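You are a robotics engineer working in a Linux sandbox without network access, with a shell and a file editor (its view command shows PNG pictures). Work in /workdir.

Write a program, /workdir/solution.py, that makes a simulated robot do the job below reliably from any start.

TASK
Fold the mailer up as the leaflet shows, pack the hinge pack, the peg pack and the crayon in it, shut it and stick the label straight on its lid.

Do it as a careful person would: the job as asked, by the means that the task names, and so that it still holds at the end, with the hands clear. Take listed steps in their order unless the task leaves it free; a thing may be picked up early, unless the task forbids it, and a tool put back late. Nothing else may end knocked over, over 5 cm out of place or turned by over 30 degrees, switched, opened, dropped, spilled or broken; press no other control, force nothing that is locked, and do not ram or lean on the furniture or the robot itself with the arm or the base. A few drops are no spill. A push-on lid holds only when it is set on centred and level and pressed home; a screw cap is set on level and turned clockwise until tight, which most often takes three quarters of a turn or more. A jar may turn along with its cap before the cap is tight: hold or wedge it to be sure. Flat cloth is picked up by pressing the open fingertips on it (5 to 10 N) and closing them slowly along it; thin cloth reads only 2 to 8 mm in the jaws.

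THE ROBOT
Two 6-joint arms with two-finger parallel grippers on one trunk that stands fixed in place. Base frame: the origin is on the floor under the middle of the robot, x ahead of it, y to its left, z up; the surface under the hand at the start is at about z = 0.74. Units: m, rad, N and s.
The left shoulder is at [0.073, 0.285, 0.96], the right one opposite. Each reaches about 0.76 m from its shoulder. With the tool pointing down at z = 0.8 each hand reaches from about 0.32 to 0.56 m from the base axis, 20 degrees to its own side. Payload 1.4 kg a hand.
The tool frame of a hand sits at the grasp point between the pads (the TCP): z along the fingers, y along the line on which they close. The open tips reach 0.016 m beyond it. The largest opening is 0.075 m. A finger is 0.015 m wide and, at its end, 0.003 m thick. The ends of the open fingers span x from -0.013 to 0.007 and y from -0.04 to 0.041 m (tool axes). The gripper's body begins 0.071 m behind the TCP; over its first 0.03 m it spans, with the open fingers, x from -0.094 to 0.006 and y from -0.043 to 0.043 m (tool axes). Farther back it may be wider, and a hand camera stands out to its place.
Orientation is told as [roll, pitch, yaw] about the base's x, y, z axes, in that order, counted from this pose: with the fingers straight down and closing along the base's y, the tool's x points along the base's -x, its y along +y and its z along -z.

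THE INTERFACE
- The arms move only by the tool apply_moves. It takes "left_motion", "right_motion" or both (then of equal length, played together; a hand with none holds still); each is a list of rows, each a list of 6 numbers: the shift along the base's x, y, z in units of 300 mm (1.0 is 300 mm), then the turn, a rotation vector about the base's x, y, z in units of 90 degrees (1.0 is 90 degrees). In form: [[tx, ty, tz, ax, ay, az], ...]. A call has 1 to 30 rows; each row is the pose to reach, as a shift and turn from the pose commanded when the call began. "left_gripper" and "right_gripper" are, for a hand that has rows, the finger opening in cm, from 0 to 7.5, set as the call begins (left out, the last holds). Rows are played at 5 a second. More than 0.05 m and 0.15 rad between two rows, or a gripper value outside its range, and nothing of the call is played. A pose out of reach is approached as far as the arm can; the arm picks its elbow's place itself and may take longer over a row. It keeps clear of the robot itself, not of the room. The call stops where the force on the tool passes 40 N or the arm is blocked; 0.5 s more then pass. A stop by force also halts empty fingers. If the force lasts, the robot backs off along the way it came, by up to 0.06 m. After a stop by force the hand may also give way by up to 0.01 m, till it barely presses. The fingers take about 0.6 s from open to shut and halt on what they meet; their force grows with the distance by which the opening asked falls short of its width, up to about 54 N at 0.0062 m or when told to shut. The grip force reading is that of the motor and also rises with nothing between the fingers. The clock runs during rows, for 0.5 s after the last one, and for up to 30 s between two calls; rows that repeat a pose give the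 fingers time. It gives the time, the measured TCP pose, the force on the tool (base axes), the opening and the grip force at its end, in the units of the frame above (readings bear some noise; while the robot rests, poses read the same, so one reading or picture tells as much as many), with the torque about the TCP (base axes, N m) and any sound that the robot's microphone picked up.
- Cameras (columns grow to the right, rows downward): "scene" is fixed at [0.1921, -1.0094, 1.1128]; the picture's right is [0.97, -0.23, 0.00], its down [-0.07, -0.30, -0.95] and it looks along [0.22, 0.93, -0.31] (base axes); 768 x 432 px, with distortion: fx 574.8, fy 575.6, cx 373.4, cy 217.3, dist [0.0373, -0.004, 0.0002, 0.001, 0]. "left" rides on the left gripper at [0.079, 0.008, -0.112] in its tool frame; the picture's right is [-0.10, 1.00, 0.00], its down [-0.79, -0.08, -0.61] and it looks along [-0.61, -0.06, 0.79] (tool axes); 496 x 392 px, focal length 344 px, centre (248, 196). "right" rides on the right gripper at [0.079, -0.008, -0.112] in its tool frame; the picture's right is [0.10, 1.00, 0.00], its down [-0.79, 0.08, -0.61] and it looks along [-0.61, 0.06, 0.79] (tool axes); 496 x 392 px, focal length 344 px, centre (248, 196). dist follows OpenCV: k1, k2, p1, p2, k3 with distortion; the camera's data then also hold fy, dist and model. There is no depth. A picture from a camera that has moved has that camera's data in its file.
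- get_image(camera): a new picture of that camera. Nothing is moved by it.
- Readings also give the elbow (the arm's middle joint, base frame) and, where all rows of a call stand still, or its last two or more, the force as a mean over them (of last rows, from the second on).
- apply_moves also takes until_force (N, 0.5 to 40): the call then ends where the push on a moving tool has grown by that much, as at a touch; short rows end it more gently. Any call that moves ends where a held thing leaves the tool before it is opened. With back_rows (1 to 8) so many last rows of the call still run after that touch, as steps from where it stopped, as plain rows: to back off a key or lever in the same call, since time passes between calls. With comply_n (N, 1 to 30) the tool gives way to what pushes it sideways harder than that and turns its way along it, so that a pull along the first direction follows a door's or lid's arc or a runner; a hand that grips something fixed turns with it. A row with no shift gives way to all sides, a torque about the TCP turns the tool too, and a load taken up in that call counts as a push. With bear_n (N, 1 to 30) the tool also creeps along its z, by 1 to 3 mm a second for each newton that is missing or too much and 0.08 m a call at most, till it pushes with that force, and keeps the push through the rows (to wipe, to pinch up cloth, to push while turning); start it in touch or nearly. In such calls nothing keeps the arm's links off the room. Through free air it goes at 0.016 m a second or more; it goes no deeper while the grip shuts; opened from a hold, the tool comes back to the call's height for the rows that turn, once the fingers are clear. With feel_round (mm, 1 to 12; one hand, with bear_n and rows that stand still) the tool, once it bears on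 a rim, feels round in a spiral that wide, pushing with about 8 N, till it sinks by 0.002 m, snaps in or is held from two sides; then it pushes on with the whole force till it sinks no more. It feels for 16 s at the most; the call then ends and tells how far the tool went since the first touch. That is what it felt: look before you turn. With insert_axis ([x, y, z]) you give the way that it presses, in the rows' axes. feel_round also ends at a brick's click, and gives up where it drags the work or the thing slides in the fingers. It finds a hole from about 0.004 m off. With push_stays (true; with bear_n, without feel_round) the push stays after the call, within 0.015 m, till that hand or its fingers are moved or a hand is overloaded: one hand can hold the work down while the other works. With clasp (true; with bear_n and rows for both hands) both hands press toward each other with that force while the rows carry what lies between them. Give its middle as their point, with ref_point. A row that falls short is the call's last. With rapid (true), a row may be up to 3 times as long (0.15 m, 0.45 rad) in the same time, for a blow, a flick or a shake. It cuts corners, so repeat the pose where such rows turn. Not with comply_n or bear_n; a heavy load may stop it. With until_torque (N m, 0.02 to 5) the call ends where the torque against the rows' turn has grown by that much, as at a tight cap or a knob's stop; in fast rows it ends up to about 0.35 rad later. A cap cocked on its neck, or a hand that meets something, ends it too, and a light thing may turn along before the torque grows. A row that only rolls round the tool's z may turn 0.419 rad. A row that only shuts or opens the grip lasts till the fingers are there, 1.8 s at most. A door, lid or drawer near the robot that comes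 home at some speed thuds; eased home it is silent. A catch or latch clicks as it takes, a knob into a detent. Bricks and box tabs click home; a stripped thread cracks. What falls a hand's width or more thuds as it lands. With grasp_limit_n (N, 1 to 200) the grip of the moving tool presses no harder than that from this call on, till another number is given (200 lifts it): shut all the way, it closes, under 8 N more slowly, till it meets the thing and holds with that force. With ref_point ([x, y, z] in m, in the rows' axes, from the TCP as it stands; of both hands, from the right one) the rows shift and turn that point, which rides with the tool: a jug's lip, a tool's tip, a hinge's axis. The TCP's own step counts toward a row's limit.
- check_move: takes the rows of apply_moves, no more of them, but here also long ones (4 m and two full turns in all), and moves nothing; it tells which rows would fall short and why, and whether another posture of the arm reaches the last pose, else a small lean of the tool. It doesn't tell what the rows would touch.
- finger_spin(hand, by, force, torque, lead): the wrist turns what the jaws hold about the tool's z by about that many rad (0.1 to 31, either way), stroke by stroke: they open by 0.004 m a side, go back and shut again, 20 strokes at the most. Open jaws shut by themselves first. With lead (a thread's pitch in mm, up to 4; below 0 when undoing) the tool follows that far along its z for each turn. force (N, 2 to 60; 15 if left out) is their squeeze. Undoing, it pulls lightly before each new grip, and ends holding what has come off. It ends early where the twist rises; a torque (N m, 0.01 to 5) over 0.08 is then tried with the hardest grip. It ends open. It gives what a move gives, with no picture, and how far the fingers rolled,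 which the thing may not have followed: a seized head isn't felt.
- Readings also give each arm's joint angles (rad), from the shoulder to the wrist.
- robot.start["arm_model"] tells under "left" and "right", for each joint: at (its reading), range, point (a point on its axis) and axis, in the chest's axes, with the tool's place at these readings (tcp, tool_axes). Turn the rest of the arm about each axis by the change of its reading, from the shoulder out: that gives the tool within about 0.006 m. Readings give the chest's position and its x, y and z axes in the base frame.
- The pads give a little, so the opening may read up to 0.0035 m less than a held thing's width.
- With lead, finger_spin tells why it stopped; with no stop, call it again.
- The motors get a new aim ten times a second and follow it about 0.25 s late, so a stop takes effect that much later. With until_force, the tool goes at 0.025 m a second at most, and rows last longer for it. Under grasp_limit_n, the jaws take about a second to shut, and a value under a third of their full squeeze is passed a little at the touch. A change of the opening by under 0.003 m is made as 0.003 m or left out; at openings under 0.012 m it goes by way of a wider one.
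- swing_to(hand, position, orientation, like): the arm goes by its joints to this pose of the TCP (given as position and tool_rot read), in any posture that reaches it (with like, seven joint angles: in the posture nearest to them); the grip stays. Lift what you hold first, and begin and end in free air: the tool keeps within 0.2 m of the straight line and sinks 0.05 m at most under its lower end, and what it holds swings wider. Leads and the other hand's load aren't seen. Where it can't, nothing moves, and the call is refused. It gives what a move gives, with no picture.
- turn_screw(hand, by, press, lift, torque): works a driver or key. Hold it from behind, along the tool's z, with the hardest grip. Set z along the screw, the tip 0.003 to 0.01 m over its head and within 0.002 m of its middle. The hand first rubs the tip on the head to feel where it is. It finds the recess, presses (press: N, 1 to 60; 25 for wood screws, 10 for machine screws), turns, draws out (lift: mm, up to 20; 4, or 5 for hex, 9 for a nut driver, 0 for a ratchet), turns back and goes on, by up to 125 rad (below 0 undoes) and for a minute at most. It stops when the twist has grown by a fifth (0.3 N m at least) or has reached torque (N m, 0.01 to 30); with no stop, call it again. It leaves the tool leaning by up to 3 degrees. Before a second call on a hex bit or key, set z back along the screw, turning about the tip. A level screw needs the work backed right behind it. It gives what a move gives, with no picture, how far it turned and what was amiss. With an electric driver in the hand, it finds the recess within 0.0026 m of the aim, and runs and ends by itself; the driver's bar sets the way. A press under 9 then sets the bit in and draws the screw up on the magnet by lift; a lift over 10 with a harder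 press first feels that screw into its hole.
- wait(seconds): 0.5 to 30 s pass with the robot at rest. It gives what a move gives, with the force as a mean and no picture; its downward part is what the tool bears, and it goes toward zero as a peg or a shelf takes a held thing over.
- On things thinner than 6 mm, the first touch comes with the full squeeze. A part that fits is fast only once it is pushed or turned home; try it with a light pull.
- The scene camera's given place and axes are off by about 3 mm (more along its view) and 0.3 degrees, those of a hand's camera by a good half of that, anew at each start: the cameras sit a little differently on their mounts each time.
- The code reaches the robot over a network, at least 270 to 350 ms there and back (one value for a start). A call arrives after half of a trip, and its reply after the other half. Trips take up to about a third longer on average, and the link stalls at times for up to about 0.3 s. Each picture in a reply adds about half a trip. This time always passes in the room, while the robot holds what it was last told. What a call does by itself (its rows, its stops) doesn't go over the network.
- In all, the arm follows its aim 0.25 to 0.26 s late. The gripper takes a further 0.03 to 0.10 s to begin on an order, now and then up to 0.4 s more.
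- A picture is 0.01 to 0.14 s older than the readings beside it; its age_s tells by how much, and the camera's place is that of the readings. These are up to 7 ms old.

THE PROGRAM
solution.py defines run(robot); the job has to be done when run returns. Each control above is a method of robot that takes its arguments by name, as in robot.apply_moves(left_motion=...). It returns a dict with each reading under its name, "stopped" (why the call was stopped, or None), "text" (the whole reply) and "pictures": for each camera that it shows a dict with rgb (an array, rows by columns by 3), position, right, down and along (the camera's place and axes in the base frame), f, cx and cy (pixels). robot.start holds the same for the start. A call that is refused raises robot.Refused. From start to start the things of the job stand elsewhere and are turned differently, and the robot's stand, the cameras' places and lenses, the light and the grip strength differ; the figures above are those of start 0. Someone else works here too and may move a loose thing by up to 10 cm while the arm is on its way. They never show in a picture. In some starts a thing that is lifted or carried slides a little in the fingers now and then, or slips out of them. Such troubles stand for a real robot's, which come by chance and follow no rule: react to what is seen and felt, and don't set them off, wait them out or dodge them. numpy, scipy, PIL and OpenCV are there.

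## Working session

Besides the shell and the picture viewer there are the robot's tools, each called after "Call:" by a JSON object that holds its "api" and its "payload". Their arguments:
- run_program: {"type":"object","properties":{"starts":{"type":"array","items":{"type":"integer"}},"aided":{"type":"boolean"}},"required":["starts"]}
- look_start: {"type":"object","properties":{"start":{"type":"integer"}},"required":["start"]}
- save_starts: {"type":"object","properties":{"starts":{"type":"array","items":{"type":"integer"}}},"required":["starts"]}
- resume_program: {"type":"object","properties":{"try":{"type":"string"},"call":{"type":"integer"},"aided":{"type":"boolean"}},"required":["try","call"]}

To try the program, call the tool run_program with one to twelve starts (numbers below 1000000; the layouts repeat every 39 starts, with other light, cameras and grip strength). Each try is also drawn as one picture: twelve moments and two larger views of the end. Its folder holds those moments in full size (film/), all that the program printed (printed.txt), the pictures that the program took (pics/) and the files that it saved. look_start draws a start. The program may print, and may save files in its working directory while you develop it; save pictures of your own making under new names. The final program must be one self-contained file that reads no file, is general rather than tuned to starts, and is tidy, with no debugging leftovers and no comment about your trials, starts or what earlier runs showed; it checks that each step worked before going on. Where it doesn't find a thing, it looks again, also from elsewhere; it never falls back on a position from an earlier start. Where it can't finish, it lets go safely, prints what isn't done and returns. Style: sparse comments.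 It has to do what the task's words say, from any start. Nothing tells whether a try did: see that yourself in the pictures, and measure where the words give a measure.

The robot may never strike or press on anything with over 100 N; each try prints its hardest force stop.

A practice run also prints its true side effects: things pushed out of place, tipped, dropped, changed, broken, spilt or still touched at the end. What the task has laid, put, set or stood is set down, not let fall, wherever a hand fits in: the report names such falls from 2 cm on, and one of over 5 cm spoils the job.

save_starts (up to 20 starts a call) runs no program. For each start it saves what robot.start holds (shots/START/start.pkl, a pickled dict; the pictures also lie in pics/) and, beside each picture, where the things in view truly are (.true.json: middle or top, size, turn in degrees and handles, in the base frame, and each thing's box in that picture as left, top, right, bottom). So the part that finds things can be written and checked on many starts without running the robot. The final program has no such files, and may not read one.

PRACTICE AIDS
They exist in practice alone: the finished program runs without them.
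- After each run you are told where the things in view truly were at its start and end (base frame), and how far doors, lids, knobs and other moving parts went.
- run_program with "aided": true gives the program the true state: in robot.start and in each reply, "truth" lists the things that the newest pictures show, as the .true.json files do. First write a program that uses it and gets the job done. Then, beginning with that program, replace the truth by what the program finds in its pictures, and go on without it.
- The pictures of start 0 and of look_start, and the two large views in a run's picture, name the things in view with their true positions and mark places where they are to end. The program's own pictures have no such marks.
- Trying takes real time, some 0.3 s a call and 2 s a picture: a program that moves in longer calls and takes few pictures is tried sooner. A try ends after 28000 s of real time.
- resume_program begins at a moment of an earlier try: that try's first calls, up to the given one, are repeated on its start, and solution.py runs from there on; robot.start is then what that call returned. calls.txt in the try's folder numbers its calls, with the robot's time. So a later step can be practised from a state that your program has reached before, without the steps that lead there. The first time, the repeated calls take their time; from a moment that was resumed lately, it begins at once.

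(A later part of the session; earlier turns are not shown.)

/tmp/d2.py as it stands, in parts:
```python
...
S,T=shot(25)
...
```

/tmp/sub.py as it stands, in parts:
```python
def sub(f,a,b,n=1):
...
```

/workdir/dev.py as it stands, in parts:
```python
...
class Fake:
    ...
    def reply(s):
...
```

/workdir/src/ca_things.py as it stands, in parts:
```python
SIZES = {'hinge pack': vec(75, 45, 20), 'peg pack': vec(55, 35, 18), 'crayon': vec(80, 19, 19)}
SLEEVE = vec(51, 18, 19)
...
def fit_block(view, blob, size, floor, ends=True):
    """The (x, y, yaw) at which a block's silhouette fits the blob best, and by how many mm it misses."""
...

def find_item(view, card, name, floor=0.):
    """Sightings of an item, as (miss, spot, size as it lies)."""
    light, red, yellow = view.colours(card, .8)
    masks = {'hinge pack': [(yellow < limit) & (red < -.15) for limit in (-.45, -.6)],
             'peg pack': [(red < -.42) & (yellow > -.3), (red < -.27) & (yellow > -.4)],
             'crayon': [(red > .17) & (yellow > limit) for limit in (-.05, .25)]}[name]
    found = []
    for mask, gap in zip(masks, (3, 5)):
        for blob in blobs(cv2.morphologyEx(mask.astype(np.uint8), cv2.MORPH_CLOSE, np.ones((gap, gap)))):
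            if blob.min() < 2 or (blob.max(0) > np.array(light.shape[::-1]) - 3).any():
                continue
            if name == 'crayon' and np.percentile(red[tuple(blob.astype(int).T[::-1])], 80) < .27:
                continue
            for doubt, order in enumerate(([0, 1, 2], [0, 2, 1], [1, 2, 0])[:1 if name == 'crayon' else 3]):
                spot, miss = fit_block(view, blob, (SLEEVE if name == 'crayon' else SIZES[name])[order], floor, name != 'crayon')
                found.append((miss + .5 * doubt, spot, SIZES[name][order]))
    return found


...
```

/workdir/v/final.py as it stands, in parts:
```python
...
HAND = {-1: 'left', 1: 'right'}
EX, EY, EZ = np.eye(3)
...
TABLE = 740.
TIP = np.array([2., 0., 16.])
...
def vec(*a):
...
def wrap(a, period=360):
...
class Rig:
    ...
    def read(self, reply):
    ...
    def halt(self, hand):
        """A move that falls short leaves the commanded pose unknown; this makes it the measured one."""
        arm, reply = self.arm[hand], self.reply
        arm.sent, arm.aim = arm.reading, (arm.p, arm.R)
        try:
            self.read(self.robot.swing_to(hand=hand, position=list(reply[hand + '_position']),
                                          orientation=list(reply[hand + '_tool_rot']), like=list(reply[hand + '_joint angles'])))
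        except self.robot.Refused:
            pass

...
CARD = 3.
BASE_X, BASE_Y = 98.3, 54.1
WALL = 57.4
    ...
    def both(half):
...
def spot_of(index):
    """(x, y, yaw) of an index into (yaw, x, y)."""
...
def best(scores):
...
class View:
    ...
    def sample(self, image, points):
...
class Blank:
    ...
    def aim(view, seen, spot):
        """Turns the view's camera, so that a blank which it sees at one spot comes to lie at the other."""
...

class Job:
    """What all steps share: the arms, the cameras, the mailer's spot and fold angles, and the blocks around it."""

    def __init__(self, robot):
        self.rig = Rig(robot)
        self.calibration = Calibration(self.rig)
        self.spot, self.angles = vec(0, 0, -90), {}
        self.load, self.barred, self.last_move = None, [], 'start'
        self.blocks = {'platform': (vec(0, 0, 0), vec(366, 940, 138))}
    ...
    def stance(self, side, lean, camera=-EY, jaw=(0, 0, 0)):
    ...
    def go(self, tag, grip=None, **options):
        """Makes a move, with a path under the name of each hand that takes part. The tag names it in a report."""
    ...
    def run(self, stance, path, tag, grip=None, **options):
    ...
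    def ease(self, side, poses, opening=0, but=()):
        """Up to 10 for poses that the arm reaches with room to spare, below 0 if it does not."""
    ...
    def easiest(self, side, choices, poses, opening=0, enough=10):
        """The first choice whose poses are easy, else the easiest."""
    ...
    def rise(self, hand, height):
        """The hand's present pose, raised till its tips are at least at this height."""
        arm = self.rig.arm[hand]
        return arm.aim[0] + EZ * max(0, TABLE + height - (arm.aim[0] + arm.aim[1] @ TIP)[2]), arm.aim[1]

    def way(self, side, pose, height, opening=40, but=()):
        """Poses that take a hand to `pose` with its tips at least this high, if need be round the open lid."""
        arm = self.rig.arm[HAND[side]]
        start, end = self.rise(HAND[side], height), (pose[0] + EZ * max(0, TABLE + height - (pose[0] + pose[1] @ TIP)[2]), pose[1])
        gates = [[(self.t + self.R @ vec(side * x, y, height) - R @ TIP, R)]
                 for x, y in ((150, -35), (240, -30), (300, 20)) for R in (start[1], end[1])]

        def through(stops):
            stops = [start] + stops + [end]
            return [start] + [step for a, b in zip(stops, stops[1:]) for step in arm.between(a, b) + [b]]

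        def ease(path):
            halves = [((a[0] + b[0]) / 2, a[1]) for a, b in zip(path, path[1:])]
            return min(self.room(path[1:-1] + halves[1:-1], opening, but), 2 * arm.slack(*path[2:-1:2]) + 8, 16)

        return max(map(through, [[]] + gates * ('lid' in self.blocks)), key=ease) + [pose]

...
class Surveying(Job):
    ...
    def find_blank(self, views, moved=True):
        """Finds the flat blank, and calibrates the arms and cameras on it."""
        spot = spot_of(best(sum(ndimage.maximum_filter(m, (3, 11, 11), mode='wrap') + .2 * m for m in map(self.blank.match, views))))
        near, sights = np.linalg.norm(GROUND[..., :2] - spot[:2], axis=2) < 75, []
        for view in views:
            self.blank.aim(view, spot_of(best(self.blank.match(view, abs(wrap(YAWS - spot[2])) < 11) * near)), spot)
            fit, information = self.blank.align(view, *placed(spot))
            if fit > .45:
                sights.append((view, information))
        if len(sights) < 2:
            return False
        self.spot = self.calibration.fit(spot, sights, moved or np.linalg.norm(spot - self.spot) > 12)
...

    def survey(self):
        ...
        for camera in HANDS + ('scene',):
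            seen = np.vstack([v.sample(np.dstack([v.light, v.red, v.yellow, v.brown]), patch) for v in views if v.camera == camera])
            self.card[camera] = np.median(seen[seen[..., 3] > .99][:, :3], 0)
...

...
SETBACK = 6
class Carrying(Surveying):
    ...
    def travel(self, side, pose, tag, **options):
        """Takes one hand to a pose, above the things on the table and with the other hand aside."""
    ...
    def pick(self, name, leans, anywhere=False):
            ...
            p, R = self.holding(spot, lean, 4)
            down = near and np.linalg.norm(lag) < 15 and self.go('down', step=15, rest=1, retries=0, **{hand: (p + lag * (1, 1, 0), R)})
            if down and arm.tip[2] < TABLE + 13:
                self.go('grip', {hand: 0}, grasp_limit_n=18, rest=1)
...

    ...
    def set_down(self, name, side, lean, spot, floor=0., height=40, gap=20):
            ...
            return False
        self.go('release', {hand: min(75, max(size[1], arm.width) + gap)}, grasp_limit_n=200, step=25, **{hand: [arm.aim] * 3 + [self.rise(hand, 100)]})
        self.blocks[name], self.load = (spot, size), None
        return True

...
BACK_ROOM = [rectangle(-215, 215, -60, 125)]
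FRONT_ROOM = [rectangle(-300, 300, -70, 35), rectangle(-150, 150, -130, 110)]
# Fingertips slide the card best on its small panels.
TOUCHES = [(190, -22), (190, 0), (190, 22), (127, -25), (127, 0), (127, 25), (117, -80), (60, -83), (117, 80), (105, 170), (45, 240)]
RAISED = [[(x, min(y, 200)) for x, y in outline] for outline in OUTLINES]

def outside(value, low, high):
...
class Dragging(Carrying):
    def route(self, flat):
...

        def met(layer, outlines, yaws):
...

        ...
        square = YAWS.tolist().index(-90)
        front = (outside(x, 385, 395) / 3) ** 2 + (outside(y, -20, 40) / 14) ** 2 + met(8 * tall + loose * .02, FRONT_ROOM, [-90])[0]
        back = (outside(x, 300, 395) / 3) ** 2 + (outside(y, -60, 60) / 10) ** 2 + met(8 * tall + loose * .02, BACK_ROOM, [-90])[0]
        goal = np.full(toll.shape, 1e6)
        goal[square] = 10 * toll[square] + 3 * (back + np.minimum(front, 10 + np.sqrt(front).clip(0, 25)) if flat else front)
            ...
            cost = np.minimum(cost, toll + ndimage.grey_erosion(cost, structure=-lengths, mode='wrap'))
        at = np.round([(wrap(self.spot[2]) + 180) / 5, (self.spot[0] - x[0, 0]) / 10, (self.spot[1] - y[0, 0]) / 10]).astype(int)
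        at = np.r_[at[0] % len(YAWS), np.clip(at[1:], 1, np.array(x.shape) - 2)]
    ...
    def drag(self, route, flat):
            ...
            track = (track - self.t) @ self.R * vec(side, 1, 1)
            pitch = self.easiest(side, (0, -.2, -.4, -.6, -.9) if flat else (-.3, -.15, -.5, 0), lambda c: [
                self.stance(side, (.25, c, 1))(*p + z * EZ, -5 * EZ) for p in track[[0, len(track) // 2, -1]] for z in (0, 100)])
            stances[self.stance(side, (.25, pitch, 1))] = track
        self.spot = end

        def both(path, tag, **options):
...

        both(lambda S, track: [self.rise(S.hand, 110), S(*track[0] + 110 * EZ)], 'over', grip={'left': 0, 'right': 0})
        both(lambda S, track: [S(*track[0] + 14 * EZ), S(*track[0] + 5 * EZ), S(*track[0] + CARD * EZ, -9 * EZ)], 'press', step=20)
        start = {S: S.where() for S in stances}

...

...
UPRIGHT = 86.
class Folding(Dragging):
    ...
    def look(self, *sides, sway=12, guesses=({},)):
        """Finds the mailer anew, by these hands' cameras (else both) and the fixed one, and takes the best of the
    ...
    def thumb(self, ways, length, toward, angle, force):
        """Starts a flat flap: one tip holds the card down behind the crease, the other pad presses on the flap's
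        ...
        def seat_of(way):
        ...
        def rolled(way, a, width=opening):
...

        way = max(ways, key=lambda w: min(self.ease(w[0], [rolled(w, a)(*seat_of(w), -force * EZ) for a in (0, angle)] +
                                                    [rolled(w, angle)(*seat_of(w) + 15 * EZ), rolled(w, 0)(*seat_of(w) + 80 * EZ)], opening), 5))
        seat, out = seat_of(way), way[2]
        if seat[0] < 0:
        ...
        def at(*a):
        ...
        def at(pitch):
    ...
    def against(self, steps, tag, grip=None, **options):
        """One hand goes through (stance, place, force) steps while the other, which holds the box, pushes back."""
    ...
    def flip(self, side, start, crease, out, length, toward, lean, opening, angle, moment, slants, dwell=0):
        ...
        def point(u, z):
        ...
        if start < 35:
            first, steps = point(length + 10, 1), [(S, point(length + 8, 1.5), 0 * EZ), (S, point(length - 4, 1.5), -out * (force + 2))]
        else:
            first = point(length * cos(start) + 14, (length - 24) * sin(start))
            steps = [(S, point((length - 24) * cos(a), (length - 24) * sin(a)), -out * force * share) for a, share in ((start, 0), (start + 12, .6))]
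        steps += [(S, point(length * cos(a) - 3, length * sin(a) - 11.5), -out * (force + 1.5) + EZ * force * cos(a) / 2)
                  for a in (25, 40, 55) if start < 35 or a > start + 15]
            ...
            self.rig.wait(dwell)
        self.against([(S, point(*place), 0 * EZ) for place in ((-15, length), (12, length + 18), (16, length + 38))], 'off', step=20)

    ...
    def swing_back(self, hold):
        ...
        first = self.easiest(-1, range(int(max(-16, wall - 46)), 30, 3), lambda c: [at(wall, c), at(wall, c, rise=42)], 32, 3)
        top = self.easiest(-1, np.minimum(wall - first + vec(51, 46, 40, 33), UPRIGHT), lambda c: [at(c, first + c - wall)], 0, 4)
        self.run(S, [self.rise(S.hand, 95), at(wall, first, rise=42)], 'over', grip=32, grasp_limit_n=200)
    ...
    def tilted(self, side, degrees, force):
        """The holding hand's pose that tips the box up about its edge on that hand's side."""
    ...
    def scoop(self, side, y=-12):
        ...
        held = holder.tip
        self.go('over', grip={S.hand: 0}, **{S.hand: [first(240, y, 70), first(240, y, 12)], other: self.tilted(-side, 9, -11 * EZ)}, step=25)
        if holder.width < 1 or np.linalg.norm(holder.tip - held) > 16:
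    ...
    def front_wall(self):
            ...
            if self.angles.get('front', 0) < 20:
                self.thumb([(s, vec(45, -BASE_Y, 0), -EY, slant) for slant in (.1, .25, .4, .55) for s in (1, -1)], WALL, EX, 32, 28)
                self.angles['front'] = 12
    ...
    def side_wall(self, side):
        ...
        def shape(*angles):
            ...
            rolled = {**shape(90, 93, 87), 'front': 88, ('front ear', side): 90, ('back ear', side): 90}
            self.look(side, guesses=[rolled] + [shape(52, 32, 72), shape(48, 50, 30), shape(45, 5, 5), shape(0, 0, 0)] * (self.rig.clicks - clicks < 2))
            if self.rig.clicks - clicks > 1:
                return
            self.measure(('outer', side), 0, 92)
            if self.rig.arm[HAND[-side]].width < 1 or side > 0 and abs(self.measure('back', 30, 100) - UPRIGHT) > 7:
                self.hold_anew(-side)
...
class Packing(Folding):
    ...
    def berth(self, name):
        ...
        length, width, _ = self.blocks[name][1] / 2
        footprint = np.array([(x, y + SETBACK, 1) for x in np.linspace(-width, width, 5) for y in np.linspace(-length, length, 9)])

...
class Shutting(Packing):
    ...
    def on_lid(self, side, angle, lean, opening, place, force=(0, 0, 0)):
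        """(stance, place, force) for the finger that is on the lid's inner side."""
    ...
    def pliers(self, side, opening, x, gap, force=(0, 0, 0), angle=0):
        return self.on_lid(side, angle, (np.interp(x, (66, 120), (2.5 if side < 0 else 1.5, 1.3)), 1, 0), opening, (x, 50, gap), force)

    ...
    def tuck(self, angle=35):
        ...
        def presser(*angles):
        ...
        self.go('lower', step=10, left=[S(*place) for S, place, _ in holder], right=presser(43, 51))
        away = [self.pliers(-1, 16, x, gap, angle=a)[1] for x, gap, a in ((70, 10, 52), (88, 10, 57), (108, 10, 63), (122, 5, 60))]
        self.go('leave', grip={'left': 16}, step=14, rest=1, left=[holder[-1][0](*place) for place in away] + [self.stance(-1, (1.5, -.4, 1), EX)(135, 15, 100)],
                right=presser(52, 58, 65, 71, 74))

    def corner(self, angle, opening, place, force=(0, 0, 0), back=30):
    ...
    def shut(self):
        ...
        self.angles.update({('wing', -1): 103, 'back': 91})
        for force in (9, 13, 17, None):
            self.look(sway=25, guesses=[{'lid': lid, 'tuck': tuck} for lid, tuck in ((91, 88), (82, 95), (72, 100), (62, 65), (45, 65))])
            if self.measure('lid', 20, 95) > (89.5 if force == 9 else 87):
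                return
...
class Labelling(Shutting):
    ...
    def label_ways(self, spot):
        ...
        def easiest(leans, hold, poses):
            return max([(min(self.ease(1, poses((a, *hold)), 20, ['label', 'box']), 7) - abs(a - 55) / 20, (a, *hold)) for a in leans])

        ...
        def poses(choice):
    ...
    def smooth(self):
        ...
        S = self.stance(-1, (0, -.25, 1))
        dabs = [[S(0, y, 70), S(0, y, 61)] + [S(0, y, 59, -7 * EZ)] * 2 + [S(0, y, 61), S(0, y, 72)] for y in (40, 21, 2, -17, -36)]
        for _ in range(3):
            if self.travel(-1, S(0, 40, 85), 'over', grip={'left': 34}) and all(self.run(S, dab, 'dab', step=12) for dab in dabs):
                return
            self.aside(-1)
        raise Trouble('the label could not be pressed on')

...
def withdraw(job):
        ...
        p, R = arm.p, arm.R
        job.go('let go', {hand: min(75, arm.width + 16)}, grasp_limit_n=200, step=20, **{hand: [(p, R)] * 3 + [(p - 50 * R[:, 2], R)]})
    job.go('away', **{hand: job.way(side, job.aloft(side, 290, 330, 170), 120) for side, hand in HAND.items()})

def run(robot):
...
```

```bash
cd /workdir && cp -r src v/src_069 && python /tmp/d2.py 385 0 -90 > /tmp/d2_before.txt 2>&1; python - <<'E'
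exec(open('/tmp/sub.py').read())
sub('a_base.py','''        try:
            self.read(self.robot.swing_to(hand=hand, position=list(reply[hand + '_position']),
                                          orientation=list(reply[hand + '_tool_rot']), like=list(reply[hand + '_joint angles'])))
''','''        position, orientation, like = (list(reply[hand + key]) for key in ('_position', '_tool_rot', '_joint angles'))
        try:
            self.read(self.robot.swing_to(hand=hand, position=position, orientation=orientation, like=like))
''')
sub('ca_things.py','''                spot, miss = fit_block(view, blob, (SLEEVE if name == 'crayon' else SIZES[name])[order], floor, name != 'crayon')
''','''                spot, miss = fit_block(view, blob, (SLEEVE if crayon else SIZES[name])[order], 0., ends=not crayon)
''')
sub('ca_things.py','''def find_item(view, card, name, floor=0.):''','''def find_item(view, card, name):''')
sub('ca_things.py','''    found = []
    for mask, gap''','''    found, crayon = [], name == 'crayon'
    for mask, gap''')
sub('ca_things.py','''if name == 'crayon' and np.percentile''','''if crayon and np.percentile''')
sub('ca_things.py','''[:1 if name == 'crayon' else 3]''','''[:1 if crayon else 3]''')
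sub('d_job.py','''        arm = self.rig.arm[hand]
        return arm.aim[0] + EZ * max(0, TABLE + height - (arm.aim[0] + arm.aim[1] @ TIP)[2]), arm.aim[1]
''','''        return raised(self.rig.arm[hand].aim, height)
''')
sub('d_job.py','''        """The hand's present pose, raised till its tips are at least at this height."""
''','')
sub('d_job.py','''class Job:''','''def raised(pose, height):
    """A hand's pose, raised till its tips are at least at this height."""
    p, R = pose
    return p + EZ * max(0, TABLE + height - (p + R @ TIP)[2]), R


class Job:''')
sub('d_job.py','''        start, end = self.rise(HAND[side], height), (pose[0] + EZ * max(0, TABLE + height - (pose[0] + pose[1] @ TIP)[2]), pose[1])''','''        start, end = raised(arm.aim, height), raised(pose, height)''')
sub('da_survey.py','''        spot = spot_of(best(sum(ndimage.maximum_filter(m, (3, 11, 11), mode='wrap') + .2 * m for m in map(self.blank.match, views))))
''','''        matches = map(self.blank.match, views)
        spot = spot_of(best(sum(ndimage.maximum_filter(m, (3, 11, 11), mode='wrap') + .2 * m for m in matches)))
''')
sub('da_survey.py','''            seen = np.vstack([v.sample(np.dstack([v.light, v.red, v.yellow, v.brown]), patch) for v in views if v.camera == camera])''','''            seen = np.vstack([view.sample(np.dstack([view.light, view.red, view.yellow, view.brown]), patch)
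                              for view in views if view.camera == camera])''')
sub('db_carry.py','''            down = near and np.linalg.norm(lag) < 15 and self.go('down', step=15, rest=1, retries=0, **{hand: (p + lag * (1, 1, 0), R)})
''','''            free = near and np.linalg.norm(lag) < 15
            down = free and self.go('down', step=15, rest=1, retries=0, **{hand: (p + lag * (1, 1, 0), R)})
''')
sub('db_carry.py','''        self.go('release', {hand: min(75, max(size[1], arm.width) + gap)}, grasp_limit_n=200, step=25, **{hand: [arm.aim] * 3 + [self.rise(hand, 100)]})
''','''        self.go('release', {hand: min(75, max(size[1], arm.width) + gap)}, grasp_limit_n=200, step=25,
                **{hand: [arm.aim] * 3 + [self.rise(hand, 100)]})
''')
sub('e_drag.py','''(127, 25), (117, -80), (60, -83),''','''(127, 25),
           (117, -80), (60, -83),''')
sub('e_drag.py','''        front = (outside(x, 385, 395) / 3) ** 2 + (outside(y, -20, 40) / 14) ** 2 + met(8 * tall + loose * .02, FRONT_ROOM, [-90])[0]
        back = (outside(x, 300, 395) / 3) ** 2 + (outside(y, -60, 60) / 10) ** 2 + met(8 * tall + loose * .02, BACK_ROOM, [-90])[0]
''','''        front, back = (met(8 * tall + loose * .02, room, [-90])[0] for room in (FRONT_ROOM, BACK_ROOM))
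        front = front + (outside(x, 385, 395) / 3) ** 2 + (outside(y, -20, 40) / 14) ** 2
        back = back + (outside(x, 300, 395) / 3) ** 2 + (outside(y, -60, 60) / 10) ** 2
''')
sub('e_drag.py','''        at = np.round([(wrap(self.spot[2]) + 180) / 5, (self.spot[0] - x[0, 0]) / 10, (self.spot[1] - y[0, 0]) / 10]).astype(int)''','''        at = np.round([(wrap(self.spot[2]) + 180) / 5, *(self.spot[:2] - (x[0, 0], y[0, 0])) / 10]).astype(int)''')
sub('e_drag.py','''            pitch = self.easiest(side, (0, -.2, -.4, -.6, -.9) if flat else (-.3, -.15, -.5, 0), lambda c: [
                self.stance(side, (.25, c, 1))(*p + z * EZ, -5 * EZ) for p in track[[0, len(track) // 2, -1]] for z in (0, 100)])
''','''            places = [p + z * EZ for p in track[[0, len(track) // 2, -1]] for z in (0, 100)]
            pitch = self.easiest(side, (0, -.2, -.4, -.6, -.9) if flat else (-.3, -.15, -.5, 0),
                                 lambda c: [self.stance(side, (.25, c, 1))(*p, -5 * EZ) for p in places])
''')
sub('e_drag.py','''        both(lambda S, track: [S(*track[0] + 14 * EZ), S(*track[0] + 5 * EZ), S(*track[0] + CARD * EZ, -9 * EZ)], 'press', step=20)''','''        both(lambda S, track: [S(*track[0] + z * EZ, -f * EZ) for z, f in ((14, 0), (5, 0), (CARD, 9))], 'press', step=20)''')
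sub('f_fold.py','''        way = max(ways, key=lambda w: min(self.ease(w[0], [rolled(w, a)(*seat_of(w), -force * EZ) for a in (0, angle)] +
                                                    [rolled(w, angle)(*seat_of(w) + 15 * EZ), rolled(w, 0)(*seat_of(w) + 80 * EZ)], opening), 5))
''','''        def poses(way):
            stops = ((0, 0, force), (angle, 0, force), (angle, 15, 0), (0, 80, 0))
            return [rolled(way, a)(*seat_of(way) + z * EZ, -f * EZ) for a, z, f in stops]

        way = max(ways, key=lambda w: min(self.ease(w[0], poses(w), opening), 5))
''')
sub('f_fold.py','''            first, steps = point(length + 10, 1), [(S, point(length + 8, 1.5), 0 * EZ), (S, point(length - 4, 1.5), -out * (force + 2))]
''','''            first = point(length + 10, 1)
            steps = [(S, point(length + 8, 1.5), 0 * EZ), (S, point(length - 4, 1.5), -out * (force + 2))]
''')
sub('f_fold.py','''-out * force * share) for a, share in''','''-out * force * share)
                     for a, share in''')
sub('f_fold.py','''        self.against([(S, point(*place), 0 * EZ) for place in ((-15, length), (12, length + 18), (16, length + 38))], 'off', step=20)''','''        self.against([(S, point(u, length + z), 0 * EZ) for u, z in ((-15, 0), (12, 18), (16, 38))], 'off', step=20)''')
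sub('f_fold.py','''        top = self.easiest(-1, np.minimum(wall - first + vec(51, 46, 40, 33), UPRIGHT), lambda c: [at(c, first + c - wall)], 0, 4)''','''        tops = np.minimum(wall - first + vec(51, 46, 40, 33), UPRIGHT)
        top = self.easiest(-1, tops, lambda c: [at(c, first + c - wall)], 0, 4)''')
sub('f_fold.py','''        self.go('over', grip={S.hand: 0}, **{S.hand: [first(240, y, 70), first(240, y, 12)], other: self.tilted(-side, 9, -11 * EZ)}, step=25)''','''        self.go('over', grip={S.hand: 0}, step=25,
                **{S.hand: [first(240, y, 70), first(240, y, 12)], other: self.tilted(-side, 9, -11 * EZ)})''')
sub('f_fold.py','''                self.thumb([(s, vec(45, -BASE_Y, 0), -EY, slant) for slant in (.1, .25, .4, .55) for s in (1, -1)], WALL, EX, 32, 28)''','''                ways = [(s, vec(45, -BASE_Y, 0), -EY, slant) for slant in (.1, .25, .4, .55) for s in (1, -1)]
                self.thumb(ways, WALL, EX, 32, 28)''')
sub('f_fold.py','''            self.look(side, guesses=[rolled] + [shape(52, 32, 72), shape(48, 50, 30), shape(45, 5, 5), shape(0, 0, 0)] * (self.rig.clicks - clicks < 2))
            if self.rig.clicks - clicks > 1:
                return
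''','''            if self.rig.clicks - clicks > 1:
                return self.look(side, guesses=[rolled])
            self.look(side, guesses=[rolled, shape(52, 32, 72), shape(48, 50, 30), shape(45, 5, 5), shape(0, 0, 0)])
''')
sub('g_pack.py','''        footprint = np.array([(x, y + SETBACK, 1) for x in np.linspace(-width, width, 5) for y in np.linspace(-length, length, 9)])''','''        footprint = np.array(list(product(np.linspace(-width, width, 5), SETBACK + np.linspace(-length, length, 9), [1])))''')
sub('h_shut.py','''        return self.on_lid(side, angle, (np.interp(x, (66, 120), (2.5 if side < 0 else 1.5, 1.3)), 1, 0), opening, (x, 50, gap), force)''','''        lean = np.interp(x, (66, 120), (2.5 if side < 0 else 1.5, 1.3))
        return self.on_lid(side, angle, (lean, 1, 0), opening, (x, 50, gap), force)''')
sub('h_shut.py','''        away = [self.pliers(-1, 16, x, gap, angle=a)[1] for x, gap, a in ((70, 10, 52), (88, 10, 57), (108, 10, 63), (122, 5, 60))]
        self.go('leave', grip={'left': 16}, step=14, rest=1, left=[holder[-1][0](*place) for place in away] + [self.stance(-1, (1.5, -.4, 1), EX)(135, 15, 100)],
                right=presser(52, 58, 65, 71, 74))
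''','''        away = [holder[-1][0](*self.pliers(-1, 16, x, gap, angle=a)[1])
                for x, gap, a in ((70, 10, 52), (88, 10, 57), (108, 10, 63), (122, 5, 60))]
        away.append(self.stance(-1, (1.5, -.4, 1), EX)(135, 15, 100))
        self.go('leave', grip={'left': 16}, step=14, rest=1, left=away, right=presser(52, 58, 65, 71, 74))
''')
sub('h_shut.py','''        for force in (9, 13, 17, None):
            self.look(sway=25, guesses=[{'lid': lid, 'tuck': tuck} for lid, tuck in ((91, 88), (82, 95), (72, 100), (62, 65), (45, 65))])
''','''        guesses = [{'lid': lid, 'tuck': tuck} for lid, tuck in ((91, 88), (82, 95), (72, 100), (62, 65), (45, 65))]
        for force in (9, 13, 17, None):
            self.look(sway=25, guesses=guesses)
''')
sub('i_label.py','''            return max([(min(self.ease(1, poses((a, *hold)), 20, ['label', 'box']), 7) - abs(a - 55) / 20, (a, *hold)) for a in leans])''','''            ways = [(lean, *hold) for lean in leans]
            return max((min(self.ease(1, poses(way), 20, ['label', 'box']), 7) - abs(way[0] - 55) / 20, way) for way in ways)''')
sub('i_label.py','''        dabs = [[S(0, y, 70), S(0, y, 61)] + [S(0, y, 59, -7 * EZ)] * 2 + [S(0, y, 61), S(0, y, 72)] for y in (40, 21, 2, -17, -36)]
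        for _ in range(3):
            if self.travel(-1, S(0, 40, 85), 'over', grip={'left': 34}) and all(self.run(S, dab, 'dab', step=12) for dab in dabs):
''','''        dabs = [[S(0, y, 70), S(0, y, 61)] + [S(0, y, 59, -7 * EZ)] * 2 + [S(0, y, 61), S(0, y, 72)]
                for y in (40, 21, 2, -17, -36)]
        for _ in range(3):
            there = self.travel(-1, S(0, 40, 85), 'over', grip={'left': 34})
            if there and all(self.run(S, dab, 'dab', step=12) for dab in dabs):
''')
sub('l_main.py','''grasp_limit_n=200, step=20, **{hand''','''grasp_limit_n=200, step=20,
               **{hand''')
E
python /tmp/d2.py 385 0 -90 > /tmp/d2_after.txt 2>&1; diff /tmp/d2_before.txt /tmp/d2_after.txt | head; wc -l /tmp/d2_after.txt; python build.py; grep -n "find_item(" src/*.py; cp v/final.py solution.py; grep -n "log\b\|dry\|open(" solution.py | grep -v np.log
```

```text
7 /tmp/d2_after.txt
2094 lines
src/ca_things.py:45:def find_item(view, card, name):
src/da_survey.py:74:                        for miss, spot, size in find_item(view, self.card[view.camera], name) if miss < 2.2 and likely(spot)])
```

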